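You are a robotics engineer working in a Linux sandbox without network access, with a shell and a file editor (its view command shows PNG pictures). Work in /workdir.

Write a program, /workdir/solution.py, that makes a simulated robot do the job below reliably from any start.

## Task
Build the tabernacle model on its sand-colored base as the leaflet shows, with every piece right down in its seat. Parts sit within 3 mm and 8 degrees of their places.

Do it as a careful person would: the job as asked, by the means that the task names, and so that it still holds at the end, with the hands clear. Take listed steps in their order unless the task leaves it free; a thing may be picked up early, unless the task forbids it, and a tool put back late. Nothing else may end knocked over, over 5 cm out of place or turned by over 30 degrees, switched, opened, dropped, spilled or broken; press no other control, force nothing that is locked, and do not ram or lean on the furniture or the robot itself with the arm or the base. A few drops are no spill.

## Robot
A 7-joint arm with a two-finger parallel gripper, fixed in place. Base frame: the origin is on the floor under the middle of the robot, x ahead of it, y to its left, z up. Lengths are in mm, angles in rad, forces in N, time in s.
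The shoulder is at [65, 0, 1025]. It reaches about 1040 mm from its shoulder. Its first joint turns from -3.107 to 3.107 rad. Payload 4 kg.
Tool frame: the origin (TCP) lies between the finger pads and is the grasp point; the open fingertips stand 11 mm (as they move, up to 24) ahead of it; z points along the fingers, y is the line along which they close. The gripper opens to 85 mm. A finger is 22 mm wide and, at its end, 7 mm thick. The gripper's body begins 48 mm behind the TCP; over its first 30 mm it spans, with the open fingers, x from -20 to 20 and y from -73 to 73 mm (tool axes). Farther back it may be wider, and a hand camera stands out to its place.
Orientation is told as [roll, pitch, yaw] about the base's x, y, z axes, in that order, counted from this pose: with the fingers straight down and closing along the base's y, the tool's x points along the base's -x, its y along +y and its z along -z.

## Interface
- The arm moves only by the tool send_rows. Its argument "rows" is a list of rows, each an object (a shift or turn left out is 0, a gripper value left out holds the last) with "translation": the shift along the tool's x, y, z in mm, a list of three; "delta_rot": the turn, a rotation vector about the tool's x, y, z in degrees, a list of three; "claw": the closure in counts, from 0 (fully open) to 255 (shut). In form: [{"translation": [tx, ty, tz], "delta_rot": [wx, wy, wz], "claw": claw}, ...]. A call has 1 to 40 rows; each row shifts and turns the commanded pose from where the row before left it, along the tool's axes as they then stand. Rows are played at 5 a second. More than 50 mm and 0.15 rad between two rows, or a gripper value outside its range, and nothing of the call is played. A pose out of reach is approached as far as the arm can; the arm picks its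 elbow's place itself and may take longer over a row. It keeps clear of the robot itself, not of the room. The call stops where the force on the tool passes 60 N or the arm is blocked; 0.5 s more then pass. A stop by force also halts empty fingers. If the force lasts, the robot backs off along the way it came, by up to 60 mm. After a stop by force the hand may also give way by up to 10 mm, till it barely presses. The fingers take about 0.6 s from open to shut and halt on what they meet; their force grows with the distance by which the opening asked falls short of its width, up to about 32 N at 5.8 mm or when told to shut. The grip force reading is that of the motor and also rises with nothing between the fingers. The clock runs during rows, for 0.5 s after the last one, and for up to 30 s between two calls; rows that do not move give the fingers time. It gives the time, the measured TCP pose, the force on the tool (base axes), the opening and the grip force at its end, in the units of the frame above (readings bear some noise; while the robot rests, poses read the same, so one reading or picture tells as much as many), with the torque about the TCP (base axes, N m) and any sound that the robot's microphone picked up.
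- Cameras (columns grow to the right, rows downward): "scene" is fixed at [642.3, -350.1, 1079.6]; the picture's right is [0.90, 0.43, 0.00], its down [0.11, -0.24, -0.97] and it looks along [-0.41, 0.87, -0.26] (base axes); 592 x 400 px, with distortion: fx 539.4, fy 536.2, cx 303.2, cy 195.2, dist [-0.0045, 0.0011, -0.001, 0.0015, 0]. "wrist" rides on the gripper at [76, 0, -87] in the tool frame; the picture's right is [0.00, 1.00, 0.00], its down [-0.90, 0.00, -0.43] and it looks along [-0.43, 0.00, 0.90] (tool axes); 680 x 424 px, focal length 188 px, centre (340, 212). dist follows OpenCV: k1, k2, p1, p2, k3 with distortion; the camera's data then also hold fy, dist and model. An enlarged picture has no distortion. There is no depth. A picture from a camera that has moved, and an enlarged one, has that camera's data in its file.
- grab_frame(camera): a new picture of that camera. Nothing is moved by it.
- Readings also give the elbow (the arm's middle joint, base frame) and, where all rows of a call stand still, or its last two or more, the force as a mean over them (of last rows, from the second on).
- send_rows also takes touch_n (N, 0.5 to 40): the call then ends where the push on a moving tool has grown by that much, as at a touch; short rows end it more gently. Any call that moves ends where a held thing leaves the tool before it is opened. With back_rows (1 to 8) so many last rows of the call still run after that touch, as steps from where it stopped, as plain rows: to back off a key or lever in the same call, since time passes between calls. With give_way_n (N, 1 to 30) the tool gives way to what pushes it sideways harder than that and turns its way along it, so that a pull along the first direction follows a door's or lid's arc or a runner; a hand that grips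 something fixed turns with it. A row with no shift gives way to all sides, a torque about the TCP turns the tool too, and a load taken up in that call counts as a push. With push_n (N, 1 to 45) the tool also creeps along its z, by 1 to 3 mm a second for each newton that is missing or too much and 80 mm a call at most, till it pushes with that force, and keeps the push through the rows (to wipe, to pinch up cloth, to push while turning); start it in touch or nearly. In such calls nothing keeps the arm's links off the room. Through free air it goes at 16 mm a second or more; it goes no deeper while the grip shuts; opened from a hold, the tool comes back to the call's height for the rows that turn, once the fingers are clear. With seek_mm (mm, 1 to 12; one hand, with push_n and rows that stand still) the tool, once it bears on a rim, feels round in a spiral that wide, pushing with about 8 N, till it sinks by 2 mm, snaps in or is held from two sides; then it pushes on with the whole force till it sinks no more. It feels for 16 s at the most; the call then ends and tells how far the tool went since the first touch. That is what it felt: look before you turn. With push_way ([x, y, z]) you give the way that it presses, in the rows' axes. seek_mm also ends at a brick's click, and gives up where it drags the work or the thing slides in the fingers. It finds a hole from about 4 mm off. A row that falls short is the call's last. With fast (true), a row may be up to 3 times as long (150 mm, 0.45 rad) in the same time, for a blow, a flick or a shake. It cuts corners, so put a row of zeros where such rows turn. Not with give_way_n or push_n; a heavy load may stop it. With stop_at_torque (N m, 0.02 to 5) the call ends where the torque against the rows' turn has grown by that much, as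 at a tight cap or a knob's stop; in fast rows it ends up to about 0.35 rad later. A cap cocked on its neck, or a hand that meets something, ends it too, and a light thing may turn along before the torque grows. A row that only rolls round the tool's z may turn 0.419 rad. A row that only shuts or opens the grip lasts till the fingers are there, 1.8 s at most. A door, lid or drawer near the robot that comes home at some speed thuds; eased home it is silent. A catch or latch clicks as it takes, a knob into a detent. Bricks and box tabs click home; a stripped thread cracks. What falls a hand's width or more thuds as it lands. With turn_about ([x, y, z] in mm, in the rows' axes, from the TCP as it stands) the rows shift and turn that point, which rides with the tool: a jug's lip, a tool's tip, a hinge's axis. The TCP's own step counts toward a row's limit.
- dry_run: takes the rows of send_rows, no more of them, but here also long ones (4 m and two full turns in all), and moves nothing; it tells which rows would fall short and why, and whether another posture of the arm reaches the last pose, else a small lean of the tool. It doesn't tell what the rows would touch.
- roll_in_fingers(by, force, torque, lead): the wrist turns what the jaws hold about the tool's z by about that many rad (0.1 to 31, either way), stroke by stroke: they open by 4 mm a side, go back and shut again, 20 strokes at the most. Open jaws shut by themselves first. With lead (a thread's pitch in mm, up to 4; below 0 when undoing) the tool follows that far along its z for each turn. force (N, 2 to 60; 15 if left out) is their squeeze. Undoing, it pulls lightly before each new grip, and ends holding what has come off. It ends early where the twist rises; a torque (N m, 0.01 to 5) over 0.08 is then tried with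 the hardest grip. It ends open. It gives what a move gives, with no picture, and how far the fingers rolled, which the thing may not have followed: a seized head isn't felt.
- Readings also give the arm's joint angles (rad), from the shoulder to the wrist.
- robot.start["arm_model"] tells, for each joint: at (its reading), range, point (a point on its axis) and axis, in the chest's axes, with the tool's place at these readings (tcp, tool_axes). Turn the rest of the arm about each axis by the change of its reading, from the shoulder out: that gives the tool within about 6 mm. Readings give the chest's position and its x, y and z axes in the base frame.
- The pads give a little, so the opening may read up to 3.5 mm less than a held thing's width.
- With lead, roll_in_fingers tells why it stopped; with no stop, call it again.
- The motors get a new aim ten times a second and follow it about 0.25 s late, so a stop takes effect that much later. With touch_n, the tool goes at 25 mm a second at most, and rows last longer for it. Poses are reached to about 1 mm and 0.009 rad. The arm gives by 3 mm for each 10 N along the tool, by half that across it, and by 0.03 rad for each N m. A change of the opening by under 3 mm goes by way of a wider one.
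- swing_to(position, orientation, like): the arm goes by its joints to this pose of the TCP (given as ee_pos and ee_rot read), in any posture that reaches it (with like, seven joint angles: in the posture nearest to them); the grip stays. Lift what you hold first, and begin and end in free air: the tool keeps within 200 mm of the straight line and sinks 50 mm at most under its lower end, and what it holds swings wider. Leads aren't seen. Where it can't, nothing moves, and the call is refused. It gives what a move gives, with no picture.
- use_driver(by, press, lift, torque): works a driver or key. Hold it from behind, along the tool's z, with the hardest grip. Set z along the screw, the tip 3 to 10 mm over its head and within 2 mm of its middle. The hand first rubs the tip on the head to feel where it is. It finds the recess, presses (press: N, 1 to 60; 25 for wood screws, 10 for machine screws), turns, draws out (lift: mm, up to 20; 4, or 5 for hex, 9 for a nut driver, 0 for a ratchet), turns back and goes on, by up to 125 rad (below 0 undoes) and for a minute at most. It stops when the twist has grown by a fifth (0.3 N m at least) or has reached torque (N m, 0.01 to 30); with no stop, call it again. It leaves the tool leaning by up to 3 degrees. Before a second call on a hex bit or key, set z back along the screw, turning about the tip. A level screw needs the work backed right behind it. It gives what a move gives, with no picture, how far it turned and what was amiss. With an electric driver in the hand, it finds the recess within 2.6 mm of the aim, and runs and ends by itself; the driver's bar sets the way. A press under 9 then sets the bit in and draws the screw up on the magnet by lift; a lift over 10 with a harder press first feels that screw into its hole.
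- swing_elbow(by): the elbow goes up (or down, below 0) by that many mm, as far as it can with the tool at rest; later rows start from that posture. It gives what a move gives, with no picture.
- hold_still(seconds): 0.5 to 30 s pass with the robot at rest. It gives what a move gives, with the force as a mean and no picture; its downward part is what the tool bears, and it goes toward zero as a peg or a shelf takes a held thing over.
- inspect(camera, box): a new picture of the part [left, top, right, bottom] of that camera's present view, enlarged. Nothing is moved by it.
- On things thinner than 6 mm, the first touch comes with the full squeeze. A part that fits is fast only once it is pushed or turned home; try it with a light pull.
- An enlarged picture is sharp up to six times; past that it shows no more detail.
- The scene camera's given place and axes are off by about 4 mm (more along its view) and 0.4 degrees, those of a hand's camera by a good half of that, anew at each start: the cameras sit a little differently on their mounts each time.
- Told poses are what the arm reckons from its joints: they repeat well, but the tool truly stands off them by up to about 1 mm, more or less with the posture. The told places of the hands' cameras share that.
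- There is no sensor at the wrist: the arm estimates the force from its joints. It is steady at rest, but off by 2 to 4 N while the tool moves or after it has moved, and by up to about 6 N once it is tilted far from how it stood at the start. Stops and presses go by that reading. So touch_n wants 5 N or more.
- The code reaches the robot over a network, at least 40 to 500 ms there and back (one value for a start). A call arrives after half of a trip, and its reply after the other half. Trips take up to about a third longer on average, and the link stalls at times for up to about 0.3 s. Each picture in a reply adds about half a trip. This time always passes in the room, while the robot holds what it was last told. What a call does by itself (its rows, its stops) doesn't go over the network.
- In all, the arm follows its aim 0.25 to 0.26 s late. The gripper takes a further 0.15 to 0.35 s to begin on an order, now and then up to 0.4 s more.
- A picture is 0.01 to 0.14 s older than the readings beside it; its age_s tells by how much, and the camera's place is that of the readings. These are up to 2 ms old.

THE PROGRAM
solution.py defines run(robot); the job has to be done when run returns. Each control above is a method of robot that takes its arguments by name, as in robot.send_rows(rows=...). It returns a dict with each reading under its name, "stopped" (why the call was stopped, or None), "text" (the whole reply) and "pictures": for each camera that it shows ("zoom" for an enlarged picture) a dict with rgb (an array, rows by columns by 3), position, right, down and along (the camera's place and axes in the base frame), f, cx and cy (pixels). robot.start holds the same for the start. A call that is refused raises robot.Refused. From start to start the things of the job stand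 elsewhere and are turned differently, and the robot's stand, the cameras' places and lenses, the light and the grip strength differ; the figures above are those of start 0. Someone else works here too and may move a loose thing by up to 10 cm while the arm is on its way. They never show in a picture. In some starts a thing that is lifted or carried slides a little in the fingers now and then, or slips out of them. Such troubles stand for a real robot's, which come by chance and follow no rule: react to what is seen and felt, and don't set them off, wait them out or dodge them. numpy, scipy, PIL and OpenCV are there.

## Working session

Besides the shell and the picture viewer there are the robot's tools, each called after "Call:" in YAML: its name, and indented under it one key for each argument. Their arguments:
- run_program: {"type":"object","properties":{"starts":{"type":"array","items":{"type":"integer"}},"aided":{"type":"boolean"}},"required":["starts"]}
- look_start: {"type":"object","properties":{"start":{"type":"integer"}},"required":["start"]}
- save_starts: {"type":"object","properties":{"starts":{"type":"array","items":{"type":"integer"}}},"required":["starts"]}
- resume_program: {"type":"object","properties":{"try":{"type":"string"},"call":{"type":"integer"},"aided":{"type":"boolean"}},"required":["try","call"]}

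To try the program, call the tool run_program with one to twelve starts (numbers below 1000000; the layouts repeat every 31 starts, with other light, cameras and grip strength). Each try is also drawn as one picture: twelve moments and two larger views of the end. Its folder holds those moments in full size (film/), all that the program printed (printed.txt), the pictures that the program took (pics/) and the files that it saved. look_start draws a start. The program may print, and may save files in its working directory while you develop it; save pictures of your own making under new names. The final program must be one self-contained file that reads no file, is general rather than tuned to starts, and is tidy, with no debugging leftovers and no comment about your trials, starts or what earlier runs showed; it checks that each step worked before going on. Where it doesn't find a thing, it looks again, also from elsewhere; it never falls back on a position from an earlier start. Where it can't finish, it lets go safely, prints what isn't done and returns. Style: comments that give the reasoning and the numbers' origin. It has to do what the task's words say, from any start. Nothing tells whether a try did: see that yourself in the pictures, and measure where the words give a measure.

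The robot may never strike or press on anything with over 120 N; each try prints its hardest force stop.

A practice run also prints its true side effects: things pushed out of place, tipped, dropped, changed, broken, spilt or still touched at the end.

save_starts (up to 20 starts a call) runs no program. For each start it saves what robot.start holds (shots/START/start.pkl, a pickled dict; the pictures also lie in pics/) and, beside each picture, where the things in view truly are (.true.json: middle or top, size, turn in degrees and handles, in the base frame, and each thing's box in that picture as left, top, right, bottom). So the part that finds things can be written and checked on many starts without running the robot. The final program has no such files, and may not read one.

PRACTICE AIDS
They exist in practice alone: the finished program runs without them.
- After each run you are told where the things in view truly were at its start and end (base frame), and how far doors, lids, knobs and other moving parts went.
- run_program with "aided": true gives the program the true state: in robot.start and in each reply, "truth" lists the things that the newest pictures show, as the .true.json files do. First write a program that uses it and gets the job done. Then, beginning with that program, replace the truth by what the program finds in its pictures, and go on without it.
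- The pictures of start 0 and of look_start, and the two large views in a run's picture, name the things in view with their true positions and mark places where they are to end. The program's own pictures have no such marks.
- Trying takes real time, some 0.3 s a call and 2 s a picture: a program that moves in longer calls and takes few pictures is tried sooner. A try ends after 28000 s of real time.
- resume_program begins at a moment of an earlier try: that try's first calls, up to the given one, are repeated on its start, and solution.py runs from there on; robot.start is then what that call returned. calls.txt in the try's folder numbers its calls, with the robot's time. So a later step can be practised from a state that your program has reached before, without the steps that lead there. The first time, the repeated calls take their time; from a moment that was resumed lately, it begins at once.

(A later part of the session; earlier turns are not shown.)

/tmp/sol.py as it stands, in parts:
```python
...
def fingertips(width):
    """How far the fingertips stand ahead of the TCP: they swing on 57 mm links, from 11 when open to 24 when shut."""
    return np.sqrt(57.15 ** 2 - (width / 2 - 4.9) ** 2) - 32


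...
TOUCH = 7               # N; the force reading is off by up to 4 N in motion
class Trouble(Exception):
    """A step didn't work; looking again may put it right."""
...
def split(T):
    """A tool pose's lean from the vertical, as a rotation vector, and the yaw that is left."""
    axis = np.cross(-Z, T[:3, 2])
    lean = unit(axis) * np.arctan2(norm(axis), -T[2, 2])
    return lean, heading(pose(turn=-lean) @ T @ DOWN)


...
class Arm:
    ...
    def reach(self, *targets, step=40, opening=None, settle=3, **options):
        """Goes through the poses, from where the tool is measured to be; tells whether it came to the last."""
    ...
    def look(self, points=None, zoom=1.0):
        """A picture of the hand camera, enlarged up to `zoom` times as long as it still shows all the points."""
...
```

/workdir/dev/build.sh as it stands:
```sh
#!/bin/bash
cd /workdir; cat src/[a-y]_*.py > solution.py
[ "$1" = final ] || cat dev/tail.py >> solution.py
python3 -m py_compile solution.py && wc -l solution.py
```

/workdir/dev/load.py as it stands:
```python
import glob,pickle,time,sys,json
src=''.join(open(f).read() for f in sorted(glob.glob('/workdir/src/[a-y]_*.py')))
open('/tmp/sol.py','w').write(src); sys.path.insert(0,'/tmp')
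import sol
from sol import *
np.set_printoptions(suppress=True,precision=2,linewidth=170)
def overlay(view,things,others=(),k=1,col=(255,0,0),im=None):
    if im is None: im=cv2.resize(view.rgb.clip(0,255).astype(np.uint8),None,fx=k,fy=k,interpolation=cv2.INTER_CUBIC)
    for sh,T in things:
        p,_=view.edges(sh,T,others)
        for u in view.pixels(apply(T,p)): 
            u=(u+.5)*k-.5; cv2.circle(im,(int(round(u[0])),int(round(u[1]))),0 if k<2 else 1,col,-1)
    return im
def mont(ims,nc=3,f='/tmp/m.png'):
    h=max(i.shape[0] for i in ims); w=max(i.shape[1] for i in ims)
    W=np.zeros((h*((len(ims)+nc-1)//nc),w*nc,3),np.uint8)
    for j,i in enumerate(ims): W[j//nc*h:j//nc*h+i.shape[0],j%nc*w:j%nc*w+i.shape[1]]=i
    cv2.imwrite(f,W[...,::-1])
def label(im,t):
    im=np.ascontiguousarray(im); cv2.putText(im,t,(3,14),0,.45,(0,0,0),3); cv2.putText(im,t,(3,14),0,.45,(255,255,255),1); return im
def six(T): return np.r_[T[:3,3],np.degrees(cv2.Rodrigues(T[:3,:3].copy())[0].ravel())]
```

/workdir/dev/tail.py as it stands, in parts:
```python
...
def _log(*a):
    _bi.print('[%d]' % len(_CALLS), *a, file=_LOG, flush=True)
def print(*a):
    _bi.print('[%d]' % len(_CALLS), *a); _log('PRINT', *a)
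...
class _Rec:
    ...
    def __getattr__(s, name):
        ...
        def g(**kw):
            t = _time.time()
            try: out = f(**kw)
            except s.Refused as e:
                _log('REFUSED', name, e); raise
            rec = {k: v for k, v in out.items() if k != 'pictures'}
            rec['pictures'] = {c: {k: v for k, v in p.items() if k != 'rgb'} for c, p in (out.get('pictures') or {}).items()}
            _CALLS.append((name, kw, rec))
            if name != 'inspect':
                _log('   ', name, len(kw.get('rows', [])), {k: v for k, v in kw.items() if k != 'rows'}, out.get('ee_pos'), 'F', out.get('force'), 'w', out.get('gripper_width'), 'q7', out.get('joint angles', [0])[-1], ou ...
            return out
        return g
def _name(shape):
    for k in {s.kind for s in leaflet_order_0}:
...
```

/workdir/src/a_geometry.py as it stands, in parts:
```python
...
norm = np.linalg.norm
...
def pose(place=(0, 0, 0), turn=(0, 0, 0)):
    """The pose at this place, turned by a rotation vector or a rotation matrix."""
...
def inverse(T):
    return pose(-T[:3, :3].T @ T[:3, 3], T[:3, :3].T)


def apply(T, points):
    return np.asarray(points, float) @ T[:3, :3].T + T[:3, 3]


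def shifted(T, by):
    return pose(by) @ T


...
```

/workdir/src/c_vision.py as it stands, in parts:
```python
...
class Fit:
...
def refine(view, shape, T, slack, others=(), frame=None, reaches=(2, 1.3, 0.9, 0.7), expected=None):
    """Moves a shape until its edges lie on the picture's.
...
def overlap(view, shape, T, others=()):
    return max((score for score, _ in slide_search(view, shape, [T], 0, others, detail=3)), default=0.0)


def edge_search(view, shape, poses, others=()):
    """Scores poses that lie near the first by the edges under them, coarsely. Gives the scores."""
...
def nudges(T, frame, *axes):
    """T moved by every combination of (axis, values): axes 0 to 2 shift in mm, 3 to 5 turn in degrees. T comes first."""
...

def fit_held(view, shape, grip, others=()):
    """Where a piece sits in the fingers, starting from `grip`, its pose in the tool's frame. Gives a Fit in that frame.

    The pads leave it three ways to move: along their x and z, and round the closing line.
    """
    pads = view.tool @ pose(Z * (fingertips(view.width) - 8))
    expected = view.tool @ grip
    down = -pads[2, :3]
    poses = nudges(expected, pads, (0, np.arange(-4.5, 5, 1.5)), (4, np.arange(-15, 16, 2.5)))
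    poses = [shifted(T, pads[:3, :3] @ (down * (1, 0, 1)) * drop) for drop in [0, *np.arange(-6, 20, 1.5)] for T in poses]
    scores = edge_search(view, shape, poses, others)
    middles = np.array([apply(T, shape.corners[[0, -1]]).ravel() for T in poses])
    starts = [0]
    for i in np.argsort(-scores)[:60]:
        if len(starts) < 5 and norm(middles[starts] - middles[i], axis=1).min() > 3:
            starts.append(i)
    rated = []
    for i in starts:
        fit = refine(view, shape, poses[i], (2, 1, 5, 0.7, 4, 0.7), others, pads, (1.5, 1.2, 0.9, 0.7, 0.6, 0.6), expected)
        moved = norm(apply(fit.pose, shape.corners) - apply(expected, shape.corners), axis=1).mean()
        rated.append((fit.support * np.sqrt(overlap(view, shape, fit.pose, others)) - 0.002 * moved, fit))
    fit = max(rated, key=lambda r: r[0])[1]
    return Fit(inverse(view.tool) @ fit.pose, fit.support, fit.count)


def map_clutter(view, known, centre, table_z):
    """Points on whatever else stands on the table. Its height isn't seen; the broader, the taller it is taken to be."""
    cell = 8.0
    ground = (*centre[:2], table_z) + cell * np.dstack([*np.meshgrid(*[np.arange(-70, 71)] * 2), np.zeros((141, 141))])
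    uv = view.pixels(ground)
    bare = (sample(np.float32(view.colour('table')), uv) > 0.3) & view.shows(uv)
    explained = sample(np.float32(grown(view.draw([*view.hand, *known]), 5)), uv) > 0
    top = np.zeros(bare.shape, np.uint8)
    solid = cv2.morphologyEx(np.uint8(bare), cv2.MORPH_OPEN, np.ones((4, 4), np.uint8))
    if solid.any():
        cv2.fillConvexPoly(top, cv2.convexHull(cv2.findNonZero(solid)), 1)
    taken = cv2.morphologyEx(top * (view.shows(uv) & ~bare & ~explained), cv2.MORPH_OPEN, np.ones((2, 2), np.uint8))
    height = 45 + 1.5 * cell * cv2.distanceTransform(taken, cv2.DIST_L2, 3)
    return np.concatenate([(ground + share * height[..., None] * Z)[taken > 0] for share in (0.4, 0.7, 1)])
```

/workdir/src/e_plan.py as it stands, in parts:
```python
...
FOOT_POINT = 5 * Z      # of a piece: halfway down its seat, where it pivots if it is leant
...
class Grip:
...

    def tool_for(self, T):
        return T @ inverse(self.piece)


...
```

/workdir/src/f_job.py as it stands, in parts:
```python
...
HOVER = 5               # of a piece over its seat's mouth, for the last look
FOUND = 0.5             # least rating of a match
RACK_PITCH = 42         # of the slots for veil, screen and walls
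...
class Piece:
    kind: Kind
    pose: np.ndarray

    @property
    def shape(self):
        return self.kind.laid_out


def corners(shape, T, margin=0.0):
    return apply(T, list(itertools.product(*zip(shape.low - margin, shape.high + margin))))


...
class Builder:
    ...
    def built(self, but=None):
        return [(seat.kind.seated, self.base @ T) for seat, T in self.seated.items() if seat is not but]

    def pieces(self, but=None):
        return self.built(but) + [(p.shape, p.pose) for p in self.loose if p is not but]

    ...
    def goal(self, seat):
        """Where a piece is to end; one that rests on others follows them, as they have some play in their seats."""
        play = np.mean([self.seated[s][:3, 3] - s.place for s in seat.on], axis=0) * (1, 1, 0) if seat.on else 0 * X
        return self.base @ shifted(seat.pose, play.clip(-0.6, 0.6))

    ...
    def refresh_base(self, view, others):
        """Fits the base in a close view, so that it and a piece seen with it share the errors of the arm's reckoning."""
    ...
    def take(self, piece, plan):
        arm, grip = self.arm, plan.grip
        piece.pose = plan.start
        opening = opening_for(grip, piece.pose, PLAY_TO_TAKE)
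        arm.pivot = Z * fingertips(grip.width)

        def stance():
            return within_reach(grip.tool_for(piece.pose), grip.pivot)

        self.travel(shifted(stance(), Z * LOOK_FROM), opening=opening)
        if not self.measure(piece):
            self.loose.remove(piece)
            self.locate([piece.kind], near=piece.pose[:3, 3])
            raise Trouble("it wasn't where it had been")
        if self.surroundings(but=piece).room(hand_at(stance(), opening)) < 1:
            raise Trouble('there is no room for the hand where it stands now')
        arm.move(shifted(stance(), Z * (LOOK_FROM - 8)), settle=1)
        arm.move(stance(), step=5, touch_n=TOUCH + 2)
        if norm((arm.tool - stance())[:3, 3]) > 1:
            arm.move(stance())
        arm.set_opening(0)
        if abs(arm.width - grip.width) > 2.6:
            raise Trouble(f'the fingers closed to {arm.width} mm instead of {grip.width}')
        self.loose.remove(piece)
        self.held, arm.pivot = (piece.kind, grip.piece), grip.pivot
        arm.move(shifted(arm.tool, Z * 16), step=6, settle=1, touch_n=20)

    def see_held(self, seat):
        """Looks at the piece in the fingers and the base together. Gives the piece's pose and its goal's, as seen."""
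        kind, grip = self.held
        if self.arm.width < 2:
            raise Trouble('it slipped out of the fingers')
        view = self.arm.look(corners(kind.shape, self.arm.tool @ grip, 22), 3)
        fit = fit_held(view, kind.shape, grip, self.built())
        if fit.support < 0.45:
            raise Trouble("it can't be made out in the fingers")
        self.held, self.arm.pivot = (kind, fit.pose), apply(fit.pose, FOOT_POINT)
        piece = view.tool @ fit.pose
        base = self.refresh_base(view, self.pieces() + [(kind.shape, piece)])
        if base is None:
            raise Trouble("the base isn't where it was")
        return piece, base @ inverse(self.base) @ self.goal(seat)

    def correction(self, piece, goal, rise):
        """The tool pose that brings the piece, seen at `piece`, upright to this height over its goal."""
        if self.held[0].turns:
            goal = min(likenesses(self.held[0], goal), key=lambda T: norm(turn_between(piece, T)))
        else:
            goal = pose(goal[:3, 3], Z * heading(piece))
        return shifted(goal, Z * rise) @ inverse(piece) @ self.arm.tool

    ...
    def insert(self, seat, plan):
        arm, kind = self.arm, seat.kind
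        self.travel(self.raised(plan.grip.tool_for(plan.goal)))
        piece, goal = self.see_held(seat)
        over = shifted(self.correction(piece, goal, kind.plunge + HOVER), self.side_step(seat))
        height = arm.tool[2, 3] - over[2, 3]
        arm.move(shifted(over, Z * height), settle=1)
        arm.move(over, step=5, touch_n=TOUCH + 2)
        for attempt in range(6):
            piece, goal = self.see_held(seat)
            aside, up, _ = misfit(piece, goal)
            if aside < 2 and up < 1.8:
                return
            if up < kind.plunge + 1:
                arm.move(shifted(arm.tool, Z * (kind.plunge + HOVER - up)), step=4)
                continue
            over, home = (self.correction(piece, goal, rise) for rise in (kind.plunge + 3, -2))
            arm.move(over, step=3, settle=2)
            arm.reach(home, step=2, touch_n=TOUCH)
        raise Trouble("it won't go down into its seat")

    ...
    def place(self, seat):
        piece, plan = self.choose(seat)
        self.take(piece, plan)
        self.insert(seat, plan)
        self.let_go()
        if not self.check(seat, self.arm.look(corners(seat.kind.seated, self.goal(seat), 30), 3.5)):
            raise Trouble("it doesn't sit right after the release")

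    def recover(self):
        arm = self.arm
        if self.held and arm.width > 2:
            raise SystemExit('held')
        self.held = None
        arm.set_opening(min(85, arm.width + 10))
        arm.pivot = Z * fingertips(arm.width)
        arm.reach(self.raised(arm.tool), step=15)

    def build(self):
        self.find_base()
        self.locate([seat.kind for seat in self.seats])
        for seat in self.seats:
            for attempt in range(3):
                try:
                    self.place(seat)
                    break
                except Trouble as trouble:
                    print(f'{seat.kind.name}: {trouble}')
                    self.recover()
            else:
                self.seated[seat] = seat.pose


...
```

```bash
cd /workdir && cat > dev/ov.py <<'E'
import sys,pickle,cv2,numpy as np,glob,re
# usage: ov.py run call-range|regex [nc] [size]
run=glob.glob('/workdir/runs/'+sys.argv[1]+'*')[0]
O=pickle.load(open(run+'/over.pkl','rb'))
sel=sys.argv[2]
if re.fullmatch(r'[\d,\-]+',sel):
    rs=[[int(x) for x in r.split('-')] for r in sel.split(',')]
    O=[o for o in O if any(r[0]<=o[0]<=r[-1] for r in rs)]
else: O=[o for o in O if re.search(sel,o[1])]
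nc=int(sys.argv[3]) if len(sys.argv)>3 else 3; S=int(sys.argv[4]) if len(sys.argv)>4 else 400
ims=[cv2.imdecode(o[2],1) for o in O][:40]
ims=[cv2.resize(i,None,fx=S/max(i.shape[:2]),fy=S/max(i.shape[:2]),interpolation=cv2.INTER_AREA) for i in ims]
h=max(i.shape[0] for i in ims); w=max(i.shape[1] for i in ims)
W=np.zeros((h*((len(ims)+nc-1)//nc),w*nc,3),np.uint8)
for j,i in enumerate(ims): W[j//nc*h:j//nc*h+i.shape[0],j%nc*w:j%nc*w+i.shape[1]]=i
cv2.imwrite('/tmp/m.png',W); print(len(ims),W.shape)
E
python dev/ov.py 010_start5 58,61,64,69,101,104 3; sed -n '/PLAN incense/,$p' runs/010_start1/log.txt | cut -c1-170 | head -40
```

```text
6 (784, 1200, 3)
[127] PLAN incense altar cost 0.9 w16 tilt 0 slide 0 lean 0.0/0.0 t0.1 rt331 [450.78 309.83 739.18]
[128]     send_rows 14 {} [450.5, 310.7, 835.7] F [-0.2, 1.6, -0.4] w 28.5 q7 0.944 
[129]   match incense altar 0.91 [ 450.44  309.07  739.08   -0.31   -0.6  -111.48] moved [-0.33 -0.77] t0.5
[130]     send_rows 2 {} [449.7, 308.7, 827.4] F [-0.2, 0.5, -1.2] w 28.5 q7 0.934 
[131]     send_rows 13 {'touch_n': 9} [450.4, 309.1, 780.0] F [-0.7, 0.9, -0.8] w 28.5 q7 0.979 
[132]     send_rows 3 {} [450.5, 309.2, 780.1] F [-0.9, 1.2, -0.9] w 15.9 q7 0.979 
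[133]     send_rows 4 {'touch_n': 20} [450.8, 309.4, 796.1] F [-0.1, 0.1, -1.2] w 15.9 q7 0.963 
[134]     send_rows 16 {} [405.7, 546.1, 892.5] F [-0.3, 1.4, -0.3] w 15.9 q7 1.447 
[135]   held incense altar 0.86 173 dfoot [0.04 0.11 1.81] drot [ 0.36 -0.26  0.04] t1.0
[135]   base 0.86 401 [-0.19  0.57 -0.62  0.01  0.16  0.  ] t0.0
[136]     send_rows 2 {} [406.6, 547.1, 893.3] F [-0.2, 1.3, -1.1] w 15.9 q7 1.45 
[137]     send_rows 21 {'touch_n': 9} [408.1, 546.8, 804.4] F [-0.7, 0.8, 0.3] w 15.9 q7 1.468 
[138]   held incense altar 0.82 173 dfoot [ 0.76 -0.05 -0.59] drot [ 0.01  0.51 -0.  ] t0.9
[138]   base 0.88 234 [ 0.12  0.25 -1.16 -0.03  0.02 -0.01] t0.0
[138]   misfit [ 0.52 15.96  0.7 ] [-0.55  0.16 15.96]
[139]     send_rows 4 {} [408.6, 546.4, 802.1] F [0.5, 1.0, -0.7] w 15.9 q7 1.454 
[140]     send_rows 11 {'touch_n': 7} [407.8, 546.7, 787.8] F [0.7, -0.1, 3.2] w 15.9 q7 1.463 
[141]   held incense altar 0.76 178 dfoot [-4.51 -0.19  1.16] drot [ 0.26 -6.35 -0.06] t0.9
[141]   base 0.85 221 [ 0.27  0.08 -1.06 -0.02 -0.03 -0.03] t0.0
[141]   misfit [ 4.4  -1.71  6.22] [ 4.94 -0.09 -1.71]
[142]     send_rows 8 {} [407.0, 546.6, 801.8] F [-0.9, 0.6, -1.3] w 15.9 q7 1.47 
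[143]   held incense altar 0.87 173 dfoot [ 4.44  0.36 -1.09] drot [-0.47  6.31  0.13] t0.8
[143]   base 0.89 206 [ 0.27  0.03 -1.14 -0.04  0.    0.08] t0.0
[143]   misfit [ 0.46 13.12  0.23] [-0.35 -0.28 13.12]
[144]     send_rows 3 {} [407.1, 546.5, 801.7] F [-0.6, 1.4, -0.9] w 15.9 q7 1.47 
[145]     send_rows 11 {'touch_n': 7} [408.0, 546.8, 787.7] F [-0.5, 0.3, 2.2] w 15.9 q7 1.471 
[146]   held incense altar 0.77 177 dfoot [-4.59 -0.36  1.38] drot [ 0.43 -6.1  -0.12] t0.9
[146]   base 0.84 219 [-0.2  -0.16 -0.98 -0.03 -0.01 -0.08] t0.0
[146]   misfit [ 4.62 -1.95  6.22] [ 5.16  0.08 -1.95]
[147]     send_rows 8 {} [407.7, 546.6, 803.5] F [0.2, 0.6, -1.0] w 15.9 q7 1.466 
[148]   held incense altar 0.85 173 dfoot [ 4.46  0.15 -1.22] drot [-0.08  6.09  0.13] t0.9
[148]   base 0.89 208 [-0.07  0.09 -0.93 -0.03 -0.    0.05] t0.0
[148]   misfit [ 0.09 14.6   0.28] [ 0.1  -0.04 14.6 ]
[149]     send_rows 3 {} [407.9, 547.1, 802.0] F [0.5, 0.3, -0.4] w 15.9 q7 1.466 
[150]     send_rows 11 {'touch_n': 7} [407.8, 546.6, 787.8] F [0.1, 0.4, 2.1] w 15.9 q7 1.473 
[151]   held incense altar 0.76 178 dfoot [-4.23 -0.23  0.83] drot [ 0.27 -6.41 -0.04] t0.9
[151]   base 0.85 221 [-0.42  0.14 -1.13 -0.02 -0.03 -0.04] t0.0
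[151]   misfit [ 4.34 -1.57  6.24] [ 4.88 -0.01 -1.57]
[152]     send_rows 8 {} [407.3, 546.4, 803.1] F [0.7, 1.3, -1.1] w 15.9 q7 1.468 
[152] PRINT incense altar: it won't go down into its seat
```

View /tmp/m.png

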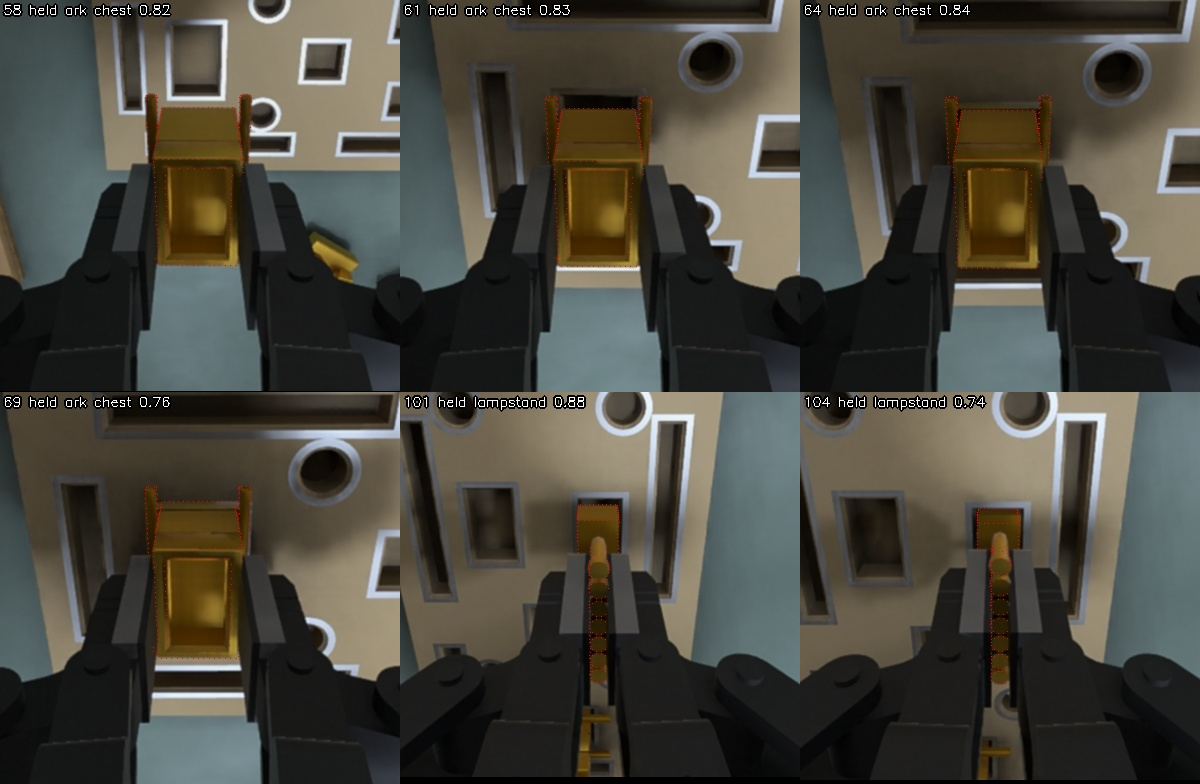

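```bash
cd /workdir && python - <<'E'
import json,glob
print(open(sorted(glob.glob('shots/2/pics/*wrist*.true.json'))[0]).read()[:700])
E
cat dev/t_hand.py | head -40; ls runs; ls runs/010_start5 runs/010_start5/pics | head -30; du -sh runs; df -h . | tail -1
```

```text
{"time_s": 0.0, "things": [{"name": "tabernacle base", "centre": [285.0, 477.0, 749.0], "size": [330.0, 125.0, 18.0], "yaw": -46.0, "tilt": 0, "foot_top_z": [740.0, 758.0], "box": [348, 28, 539, 216]}, {"name": "long wall", "centre": [83.0, 678.0, 784.0], "size": [100.0, 7.0, 76.0], "yaw": -46.0, "tilt": 0, "foot_top_z": [746.0, 822.0], "box": [569, 0, 622, 22]}, {"name": "long wall", "centre": [114.0, 707.0, 784.0], "size": [100.0, 7.0, 76.0], "yaw": -46.0, "tilt": 0, "foot_top_z": [746.0, 822.0], "box": [578, 0, 677, 48]}, {"name": "long wall", "centre": [144.0, 736.0, 784.0], "size": [100.0, 7.0, 76.0], "yaw": -46.0, "tilt": 0, "foot_top_z": [746.0, 822.0], "box": [585, 5, 680, 72]}, {"na
from load import *
cal=pickle.load(open('/workdir/dev/cal.pkl','rb')); lens=Lens(*cal[2][:2]); ims=[]
l=pickle.load(open('/workdir/runs/006_start2/log.pkl','rb')); m=pickle.load(open('/workdir/runs/007_start2/log.pkl','rb'))
for e,k,yaw,tip in [(l[0],CHEST,90,22),(l[4],INCENSE,0,23),(l[8],COVER,0,18),(l[12],TABLE,0,21),(l[16],FOOT,0,19),(l[20],BASIN,0,10),(l[24],BRONZE,0,15),(l[28],LAMPSTAND,0,40),(m[0],PILLAR,0,60),(m[4],VEIL,0,50),(m[9],SHORT_WALL,0,58)]:
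    v=View.of(e['pic'],lens,e['w']); G=pose((0,0,tip+fingertips(e['w'])),np.diag([-1.,1,-1]))@pose(turn=Z*rad(yaw))
    t=time.time(); f=fit_held(v,k.shape,G); T=v.tool@f.pose
    print(k.name,e['w'],round(f.support,2),f.count,'ov %.2f'%overlap(v,k.shape,T),six(f.pose@inverse(G)@pose(G[:3,3]))-np.r_[G[:3,3],0,0,0],'t%.1f'%(time.time()-t))
    im=overlay(v,[(k.shape,T)],k=2); im=overlay(v,[],k=2,im=im)
    p=v.hand[0][0]; idx=p.edges_seen_from(apply(inverse(v.tool),v.camera[:3,3]))
    for u in v.pixels(apply(v.tool,p.points[idx])): cv2.circle(im,(int(u[0]*2+1),int(u[1]*2+1)),1,(0,255,255),-1)
    ims.append(im[200:800,440:920])
mont(ims,4)
l=pickle.load(open('/workdir/runs/008_start7/log.pkl','rb')); v=View.of(l[5]['pic'],Lens(*cal[7][:2]),85)
a,b=v.hues
for name,(x,y) in dict(bronze_side=(212,150),bronze2=(150,110),top=(183,140),foot=(662,232),foot2=(655,240)).items(): print(name,v.rgb[y,x],a[y,x]-v.lens.cast[0],b[y,x]-v.lens.cast[1])
002_start1
003_start2
004_start2
005_start2
006_start2
007_start2
008_start0
008_start14
008_start17
008_start2
008_start4
008_start5
008_start7
008_start9
009_start5
010_start1
010_start5
runs/010_start5:
calls.pkl
calls.txt
film
film.png
log.txt
over.pkl
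pics
printed.txt
solution.py

runs/010_start5/pics:
000_scene.json
000_scene.png
000_wrist.json
000_wrist.png
003_zoom.json
003_zoom.png
004_zoom.json
004_zoom.png
007_zoom.json
007_zoom.png
009_zoom.json
009_zoom.png
012_zoom.json
012_zoom.png
014_zoom.json
014_zoom.png
017_zoom.json
017_zoom.png
364M	runs
/dev/vda        252G  1.8G   80G   3% /
```

```bash
cd /workdir && python - <<'E'
p='src/c_vision.py'; s=open(p).read()
a=s.index('def fit_held('); b=s.index('def map_clutter(')
s=s[:a]+'''def fit_held(view, shape, grip, others=()):
    """Where a piece sits in the fingers, starting from `grip`, its pose in the tool's frame. Gives a Fit in that frame.

    One camera tells distance poorly, so the piece is taken to sit as it did unless a slide explains the picture
    clearly better. The pads leave it three ways to slide: along their x and z, and round the closing line.
    """
    pads = view.tool @ pose(Z * (fingertips(view.width) - 8))
    expected = view.tool @ grip
    reaches = (1.5, 1.2, 0.9, 0.7, 0.6, 0.6)

    def rating(fit):
        moved = norm(apply(fit.pose, shape.corners) - apply(expected, shape.corners), axis=1).mean()
        return fit.support * np.sqrt(overlap(view, shape, fit.pose, others)) - 0.002 * moved

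    best = refine(view, shape, expected, (0.12, 0.3, 0.18, 0.2, 0.2, 0.3), others, pads, reaches)
    top = rating(best) + 0.05
    if top < 0.88:
        down = pads[:3, :3] @ (-pads[2, :3] * (1, 0, 1))
        poses = nudges(expected, pads, (0, np.arange(-4.5, 5, 1.5)), (4, np.arange(-15, 16, 2.5)))
        poses = [shifted(T, down * drop) for drop in [0, *np.arange(-6, 20, 1.5)] for T in poses]
        ends = np.array([apply(T, shape.corners[[0, -1]]).ravel() for T in poses])
        starts = [0]
        for i in np.argsort(-edge_search(view, shape, poses, others))[:60]:
            if len(starts) < 5 and norm(ends[starts] - ends[i], axis=1).min() > 3:
                starts.append(i)
        for i in starts:
            fit = refine(view, shape, poses[i], (0.6, 0.4, 2.5, 0.3, 2, 0.3), others, pads, reaches, expected)
            top, best = max((top, best), (rating(fit), fit), key=lambda r: r[0])
    return Fit(inverse(view.tool) @ best.pose, best.support, best.count)


'''+s[b:]
open(p,'w').write(s)

p='src/f_job.py'; s=open(p).read()
s=s.replace("""        self.loose.remove(piece)
        self.held, arm.pivot = (piece.kind, grip.piece), grip.pivot
""","""        self.loose.remove(piece)
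        # The pads square the piece up and centre it between them; along them it stays where it stood.
        along_pads = (apply(inverse(arm.tool) @ piece.pose, grip.centre) - apply(grip.piece, grip.centre)) * (1, 0, 1)
        self.held, arm.pivot = (piece.kind, shifted(grip.piece, along_pads)), grip.pivot
""")
a=s.index('    def see_held('); b=s.index('    def correction(')
s=s[:a]+'''    def see_held(self, seat):
        """Looks at the piece in the fingers and the base together. Gives the piece's pose and its goal's, as seen."""
        kind, grip = self.held
        if self.arm.width < 2:
            raise Trouble('it slipped out of the fingers')
        sunk = (self.arm.tool @ grip)[2, 3] < self.goal(seat)[2, 3] + kind.plunge - 1
        view = self.arm.look(corners(kind.shape, self.arm.tool @ grip, 22), 3)
        fit = fit_held(view, kind.seated if sunk else kind.shape, grip, self.built())
        if fit.support < 0.45:
            raise Trouble("it can't be made out in the fingers")
        self.held, self.arm.pivot = (kind, fit.pose), apply(fit.pose, FOOT_POINT)
        piece = view.tool @ fit.pose
        base = self.refresh_base(view, self.pieces() + [(kind.shape, piece)])
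        if base is None:
            raise Trouble("the base isn't where it was")
        return piece, base @ inverse(self.base) @ self.goal(seat)

'''+s[b:]
s=s.replace("arm.reach(home, step=2, touch_n=TOUCH)","arm.reach(home, step=2, touch_n=PRESS)")
s=s.replace("FOUND = 0.5 ","PRESS = 12              # N; enough for a seat's chamfer to draw a piece in, well below what the grip holds\nFOUND = 0.5 ")
s=s.replace("""        if self.held and arm.width > 2:
            raise SystemExit('held')
""","""        if self.held and arm.width > 2:
            arm.reach(shifted(arm.tool, -Z * 30), step=3, touch_n=7)
""")
s=s.replace("for attempt in range(6):","for attempt in range(7):")
s=s.replace("""            for attempt in range(3):
                try:
                    self.place(seat)
                    break
                except Trouble as trouble:
                    print(f'{seat.kind.name}: {trouble}')
                    self.recover()
""","""            for attempt in range(2):
                try:
                    self.place(seat)
                    break
                except Trouble as trouble:
                    print(f'{seat.kind.name}: {trouble}')
                    self.recover()
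""")
open(p,'w').write(s)

p='src/e_plan.py'; s=open(p).read()
s=s.replace("""    def tool_for(self, T):""","""    @property
    def centre(self):
        \"\"\"The point of the piece that lies between the pads.\"\"\"
        return apply(inverse(self.piece), Z * (fingertips(self.width) - 8))

    def tool_for(self, T):""")
open(p,'w').write(s)

p='dev/tail.py'; s=open(p).read()
s=s.replace("""            return out
        return g
def _name""","""            _truth(out)
            return out
        return g
_TR = {}
def _truth(out):
    tr = out.get('truth')
    if not tr: return
    if isinstance(tr, dict): tr = tr.get('things', tr)
    for t in tr:
        c = np.array(t['centre']); old = _TR.setdefault(t['name'], [])
        if not any(norm(c - o[0]) < 2.5 and abs(t['tilt'] - o[1]) < 3 for o in old):
            _log('  TRUE', t['name'], c, t['yaw'], 'tilt', t['tilt']); old.append((c, t['tilt']))
def _name""")
open(p,'w').write(s)
E
dev/build.sh
```

```text
1491 solution.py
```

Call:
run_program:
  starts: [0,2,3,4,6,7]
  aided: true

```text
start 0: the program ran to its end; ended at 977 s after 444 calls; force stops 0; side effects: none; picture: runs/011_start0/film.png
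truly, at the start (base frame, mm): tabernacle base middle [354.0, 498.0, 749.0], turned -39.0 degrees; long wall middle [114.0, 630.0, 784.0], turned -46.0 degrees; long wall middle [144.0, 659.0, 784.0], turned -46.0 degrees; long wall middle [174.0, 688.0, 784.0], turned -46.0 degrees; long wall middle [204.0, 718.0, 784.0], turned -46.0 degrees; short wall middle [84.0, 600.0, 784.0], turned -46.0 degrees; pillar middle [492.0, 271.0, 786.0], turned -38.0 degrees; pillar middle [519.0, 305.0, 786.0], turned -38.0 degrees; veil middle [24.0, 541.0, 776.0], turned -46.0 degrees; pillar middle [546.0, 340.0, 786.0], turned -38.0 degrees; pillar middle [574.0, 375.0, 786.0], turned -38.0 degrees; door screen middle [54.0, 571.0, 776.0], turned -46.0 degrees; ark chest middle [309.0, 287.0, 755.0], turned 89.0 degrees; winged ark cover middle [150.0, 435.0, 755.0], turned -119.0 degrees; incense altar middle [241.0, 460.0, 760.0], turned -118.0 degrees; bronze altar middle [416.0, 141.0, 758.0], turned 102.0 degrees
truly, at the end (base frame, mm): tabernacle base middle [354.0, 498.0, 749.0], turned -39.0 degrees; long wall middle [304.0, 599.0, 786.0], turned -39.0 degrees; long wall middle [401.0, 518.0, 794.0], turned 140.0 degrees; long wall middle [325.0, 667.0, 751.0], turned 51.0 degrees; long wall middle [240.0, 533.0, 796.0], turned -39.0 degrees; short wall middle [240.0, 592.0, 786.0], turned -130.0 degrees; pillar middle [309.0, 572.0, 788.0], turned 0.0 degrees; pillar middle [272.0, 528.0, 788.0], turned -1.0 degrees; veil middle [291.0, 550.0, 794.0], turned -129.0 degrees; pillar middle [404.0, 494.0, 788.0], turned -17.0 degrees; pillar middle [367.0, 449.0, 788.0], turned 22.0 degrees; door screen middle [386.0, 472.0, 794.0], turned -129.0 degrees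; ark chest middle [265.0, 572.0, 763.0], turned 141.0 degrees; winged ark cover middle [265.0, 572.0, 787.0], turned 141.0 degrees; incense altar middle [313.0, 531.0, 768.0], turned -40.0 degrees; bronze altar middle [458.0, 413.0, 766.0], turned 141.0 degrees
[67] ark chest: it won't go down into its seat
[78] ark chest: the fingers closed to 28.1 mm instead of 22
[285] laver foot: it can't be made out in the fingers
[291] laver foot: no grip suits both ends
[383] long wall: it won't go down into its seat
[396] long wall: the arm didn't arrive (stopped in row 7: the force on the tool changed by as much as was asked; the commanded pose now lies on the row's line, as far along as the tool got)
[410] long wall: the base isn't where it was
[419] long wall: no grip suits both ends
[423] long wall: it wasn't where it had been
[442] long wall: it wasn't where it had been
seated 19 calls 444 real 1372 cpu 225

start 2: the program did not end by itself; ended at 1171 s after 624 calls; force stops 0; side effects: none; picture: runs/011_start2/film.png
truly, at the start (base frame, mm): tabernacle base middle [285.0, 477.0, 749.0], turned -46.0 degrees; long wall middle [83.0, 678.0, 784.0], turned -46.0 degrees; long wall middle [114.0, 707.0, 784.0], turned -46.0 degrees; long wall middle [144.0, 736.0, 784.0], turned -46.0 degrees; long wall middle [174.0, 765.0, 784.0], turned -46.0 degrees; short wall middle [53.0, 649.0, 784.0], turned -46.0 degrees; pillar middle [412.0, 307.0, 786.0], turned -54.0 degrees; pillar middle [448.0, 333.0, 786.0], turned -54.0 degrees; veil middle [-8.0, 591.0, 776.0], turned -46.0 degrees; pillar middle [484.0, 359.0, 786.0], turned -54.0 degrees; pillar middle [519.0, 385.0, 786.0], turned -54.0 degrees; door screen middle [22.0, 620.0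, 776.0], turned -46.0 degrees; ark chest middle [137.0, 408.0, 755.0], turned -118.0 degrees; winged ark cover middle [228.0, 264.0, 755.0], turned 83.0 degrees; incense altar middle [90.0, 381.0, 760.0], turned 156.0 degrees; bronze altar middle [356.0, 133.0, 758.0], turned 129.0 degrees
truly, at the end (base frame, mm): tabernacle base middle [286.0, 477.0, 749.0], turned -46.0 degrees; long wall middle [248.0, 584.0, 786.0], turned -46.0 degrees; long wall middle [323.0, 501.0, 792.0], turned 133.0 degrees; long wall middle [336.0, 608.0, 743.0], turned 119.0 degrees; long wall middle [181.0, 520.0, 786.0], turned 134.0 degrees; short wall middle [183.0, 585.0, 786.0], turned -136.0 degrees; pillar middle [250.0, 557.0, 788.0], turned 28.0 degrees; pillar middle [208.0, 517.0, 788.0], turned -14.0 degrees; veil middle [230.0, 537.0, 794.0], turned -136.0 degrees; pillar middle [335.0, 467.0, 788.0], turned -23.0 degrees; pillar middle [293.0, 428.0, 788.0], turned 5.0 degrees; door screen middle [315.0, 448.0, 794.0], turned -136.0 degrees; ark chest middle [206.0, 561.0, 763.0], turned 134.0 degrees; winged ark cover middle [206.0, 561.0, 787.0], turned 134.0 degrees; incense altar middle [249.0, 516.0, 768.0], turned -136.0 degrees; bronze altar middle [378.0, 381.0, 766.0], turned 134.0 degrees
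[128] bread table: it won't go down into its seat
[134] bread table: no grip suits both ends
[296] laver foot: it doesn't sit right after the release
[301] laver foot: no grip suits both ends
[383] long wall: it won't go down into its seat
[396] long wall: the arm didn't arrive (stopped in row 6: the force on the tool changed by as much as was asked; the commanded pose now lies on the row's line, as far along as the tool got)

start 3: the program ran to its end; ended at 991 s after 512 calls; force stops 0; side effects: none; picture: runs/011_start3/film.png
truly, at the start (base frame, mm): tabernacle base middle [452.0, 477.0, 749.0], turned -43.0 degrees; long wall middle [214.0, 622.0, 784.0], turned -52.0 degrees; long wall middle [247.0, 648.0, 784.0], turned -52.0 degrees; long wall middle [281.0, 673.0, 784.0], turned -52.0 degrees; long wall middle [314.0, 699.0, 784.0], turned -52.0 degrees; short wall middle [181.0, 597.0, 784.0], turned -52.0 degrees; pillar middle [588.0, 270.0, 786.0], turned -47.0 degrees; pillar middle [620.0, 300.0, 786.0], turned -47.0 degrees; veil middle [114.0, 546.0, 776.0], turned -52.0 degrees; pillar middle [652.0, 330.0, 786.0], turned -47.0 degrees; pillar middle [683.0, 360.0, 786.0], turned -47.0 degrees; door screen middle [147.0, 571.0, 776.0], turned -52.0 degrees; ark chest middle [186.0, 438.0, 755.0], turned 104.0 degrees; winged ark cover middle [278.0, 368.0, 755.0], turned -163.0 degrees; incense altar middle [493.0, 178.0, 760.0], turned 48.0 degrees; bronze altar middle [382.0, 379.0, 758.0], turned -132.0 degrees
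truly, at the end (base frame, mm): tabernacle base middle [452.0, 477.0, 749.0], turned -43.0 degrees; long wall middle [408.0, 581.0, 786.0], turned -43.0 degrees; long wall middle [486.0, 503.0, 791.0], turned 136.0 degrees; long wall middle [485.0, 572.0, 797.0], turned -145.0 degrees; long wall middle [345.0, 516.0, 795.0], turned -40.0 degrees; short wall middle [343.0, 578.0, 786.0], turned -133.0 degrees; pillar middle [412.0, 554.0, 788.0], turned 6.0 degrees; pillar middle [373.0, 512.0, 788.0], turned -17.0 degrees; veil middle [393.0, 534.0, 794.0], turned -133.0 degrees; pillar middle [499.0, 468.0, 788.0], turned -36.0 degrees; pillar middle [462.0, 428.0, 788.0], turned 17.0 degrees; door screen middle [149.0, 572.0, 776.0], turned -52.0 degrees; winged ark cover middle [366.0, 556.0, 787.0], turned 137.0 degrees; incense altar middle [413.0, 513.0, 768.0], turned 137.0 degrees; bronze altar middle [550.0, 386.0, 766.0], turned -133.0 degrees; bread table middle [463.0, 496.0, 766.0], turned -43.0 degrees
[258] door screen: it isn't in sight
[272] door screen: it isn't in sight
[353] short wall: it won't go down into its seat
[422] long wall: it won't go down into its seat
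[435] long wall: the arm didn't arrive (stopped in row 7: the force on the tool changed by as much as was asked; the commanded pose now lies on the row's line, as far along as the tool got)
[449] long wall: the base isn't where it was
[502] long wall: it wasn't where it had been
[506] long wall: there is no room for the hand where it stands now
[510] long wall: it wasn't where it had been
seated 19 calls 512 real 1334 cpu 152

start 4: the program ran to its end; ended at 763 s after 417 calls; force stops 0; side effects: none; picture: runs/011_start4/film.png
truly, at the start (base frame, mm): tabernacle base middle [544.0, 23.0, 749.0], turned -90.0 degrees; long wall middle [493.0, 297.0, 784.0], turned -90.0 degrees; long wall middle [535.0, 297.0, 784.0], turned -90.0 degrees; long wall middle [577.0, 297.0, 784.0], turned -90.0 degrees; long wall middle [619.0, 297.0, 784.0], turned -90.0 degrees; short wall middle [451.0, 298.0, 784.0], turned -90.0 degrees; pillar middle [575.0, -208.0, 786.0], turned -88.0 degrees; pillar middle [619.0, -207.0, 786.0], turned -88.0 degrees; veil middle [367.0, 298.0, 776.0], turned -90.0 degrees; pillar middle [663.0, -205.0, 786.0], turned -88.0 degrees; pillar middle [707.0, -203.0, 786.0], turned -88.0 degrees; door screen middle [409.0, 298.0, 776.0], turned -90.0 degrees; ark chest middle [393.0, 80.0, 755.0], turned 32.0 degrees; winged ark cover middle [648.0, -10.0, 755.0], turned -168.0 degrees; incense altar middle [382.0, 138.0, 760.0], turned -123.0 degrees; bronze altar middle [352.0, -203.0, 758.0], turned 76.0 degrees
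truly, at the end (base frame, mm): tabernacle base middle [544.0, 23.0, 749.0], turned -90.0 degrees; long wall middle [593.0, 126.0, 786.0], turned -90.0 degrees; long wall middle [591.0, 24.0, 786.0], turned 90.0 degrees; long wall middle [499.0, 126.0, 786.0], turned -90.0 degrees; long wall middle [492.0, 128.0, 796.0], turned -90.0 degrees; short wall middle [545.0, 172.0, 786.0], turned 180.0 degrees; pillar middle [573.0, 105.0, 788.0], turned -50.0 degrees; pillar middle [516.0, 105.0, 788.0], turned -36.0 degrees; veil middle [545.0, 105.0, 794.0], turned 179.0 degrees; pillar middle [573.0, -18.0, 788.0], turned -74.0 degrees; pillar middle [515.0, -18.0, 788.0], turned -20.0 degrees; door screen middle [544.0, -18.0, 794.0], turned 180.0 degrees; ark chest middle [545.0, 139.0, 763.0], turned 90.0 degrees; winged ark cover middle [546.0, 140.0, 787.0], turned -90.0 degrees; incense altar middle [545.0, 76.0, 768.0], turned -90.0 degrees; bronze altar middle [544.0, -111.0, 766.0], turned 90.0 degrees
[98] lampstand: the arm didn't arrive (stopped in row 8: the held thing left the tool; the commanded pose is now the measured one)
[296] laver foot: it doesn't sit right after the release
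[301] laver foot: no grip suits both ends
[392] long wall: the base isn't where it was
[407] long wall: the base isn't where it was
[413] long wall: no grip suits both ends
[415] long wall: no grip suits both ends
seated 19 calls 417 real 1062 cpu 108

start 6: the program ran to its end; ended at 915 s after 460 calls; force stops 0; side effects: none; picture: runs/011_start6/film.png
truly, at the start (base frame, mm): tabernacle base middle [377.0, 551.0, 749.0], turned -48.0 degrees; long wall middle [150.0, 712.0, 784.0], turned -38.0 degrees; long wall middle [176.0, 746.0, 784.0], turned -38.0 degrees; long wall middle [202.0, 779.0, 784.0], turned -38.0 degrees; long wall middle [227.0, 812.0, 784.0], turned -38.0 degrees; short wall middle [125.0, 679.0, 784.0], turned -38.0 degrees; pillar middle [490.0, 359.0, 786.0], turned -53.0 degrees; pillar middle [525.0, 385.0, 786.0], turned -53.0 degrees; veil middle [73.0, 612.0, 776.0], turned -38.0 degrees; pillar middle [560.0, 412.0, 786.0], turned -53.0 degrees; pillar middle [595.0, 439.0, 786.0], turned -53.0 degrees; door screen middle [99.0, 646.0, 776.0], turned -38.0 degrees; ark chest middle [230.0, 398.0, 755.0], turned 38.0 degrees; winged ark cover middle [226.0, 518.0, 755.0], turned 126.0 degrees; incense altar middle [157.0, 493.0, 760.0], turned -60.0 degrees; bronze altar middle [355.0, 363.0, 758.0], turned 129.0 degrees
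truly, at the end (base frame, mm): tabernacle base middle [377.0, 551.0, 749.0], turned -48.0 degrees; long wall middle [344.0, 658.0, 786.0], turned 132.0 degrees; long wall middle [411.0, 582.0, 786.0], turned -49.0 degrees; long wall middle [274.0, 597.0, 786.0], turned -49.0 degrees; long wall middle [227.0, 812.0, 784.0], turned -38.0 degrees; short wall middle [278.0, 662.0, 786.0], turned -138.0 degrees; pillar middle [344.0, 632.0, 788.0], turned -22.0 degrees; pillar middle [301.0, 593.0, 788.0], turned -2.0 degrees; veil middle [323.0, 612.0, 794.0], turned -138.0 degrees; pillar middle [426.0, 540.0, 788.0], turned -21.0 degrees; pillar middle [383.0, 501.0, 788.0], turned -1.0 degrees; door screen middle [405.0, 521.0, 794.0], turned -138.0 degrees; ark chest middle [300.0, 638.0, 763.0], turned -48.0 degrees; winged ark cover middle [300.0, 638.0, 787.0], turned 132.0 degrees; incense altar middle [342.0, 591.0, 768.0], turned -48.0 degrees; bronze altar middle [466.0, 451.0, 766.0], turned 132.0 degrees
[290] laver foot: it doesn't sit right after the release
[295] laver foot: no grip suits both ends
[339] laver basin: it isn't in sight
[381] laver basin: it isn't in sight
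[452] long wall: it doesn't sit right after the release
[454] long wall: no grip suits both ends
[456] long wall: no grip suits both ends
[458] long wall: no grip suits both ends
seated 19 calls 460 real 1141 cpu 123

start 7: the simulator could not run this start; take another
```

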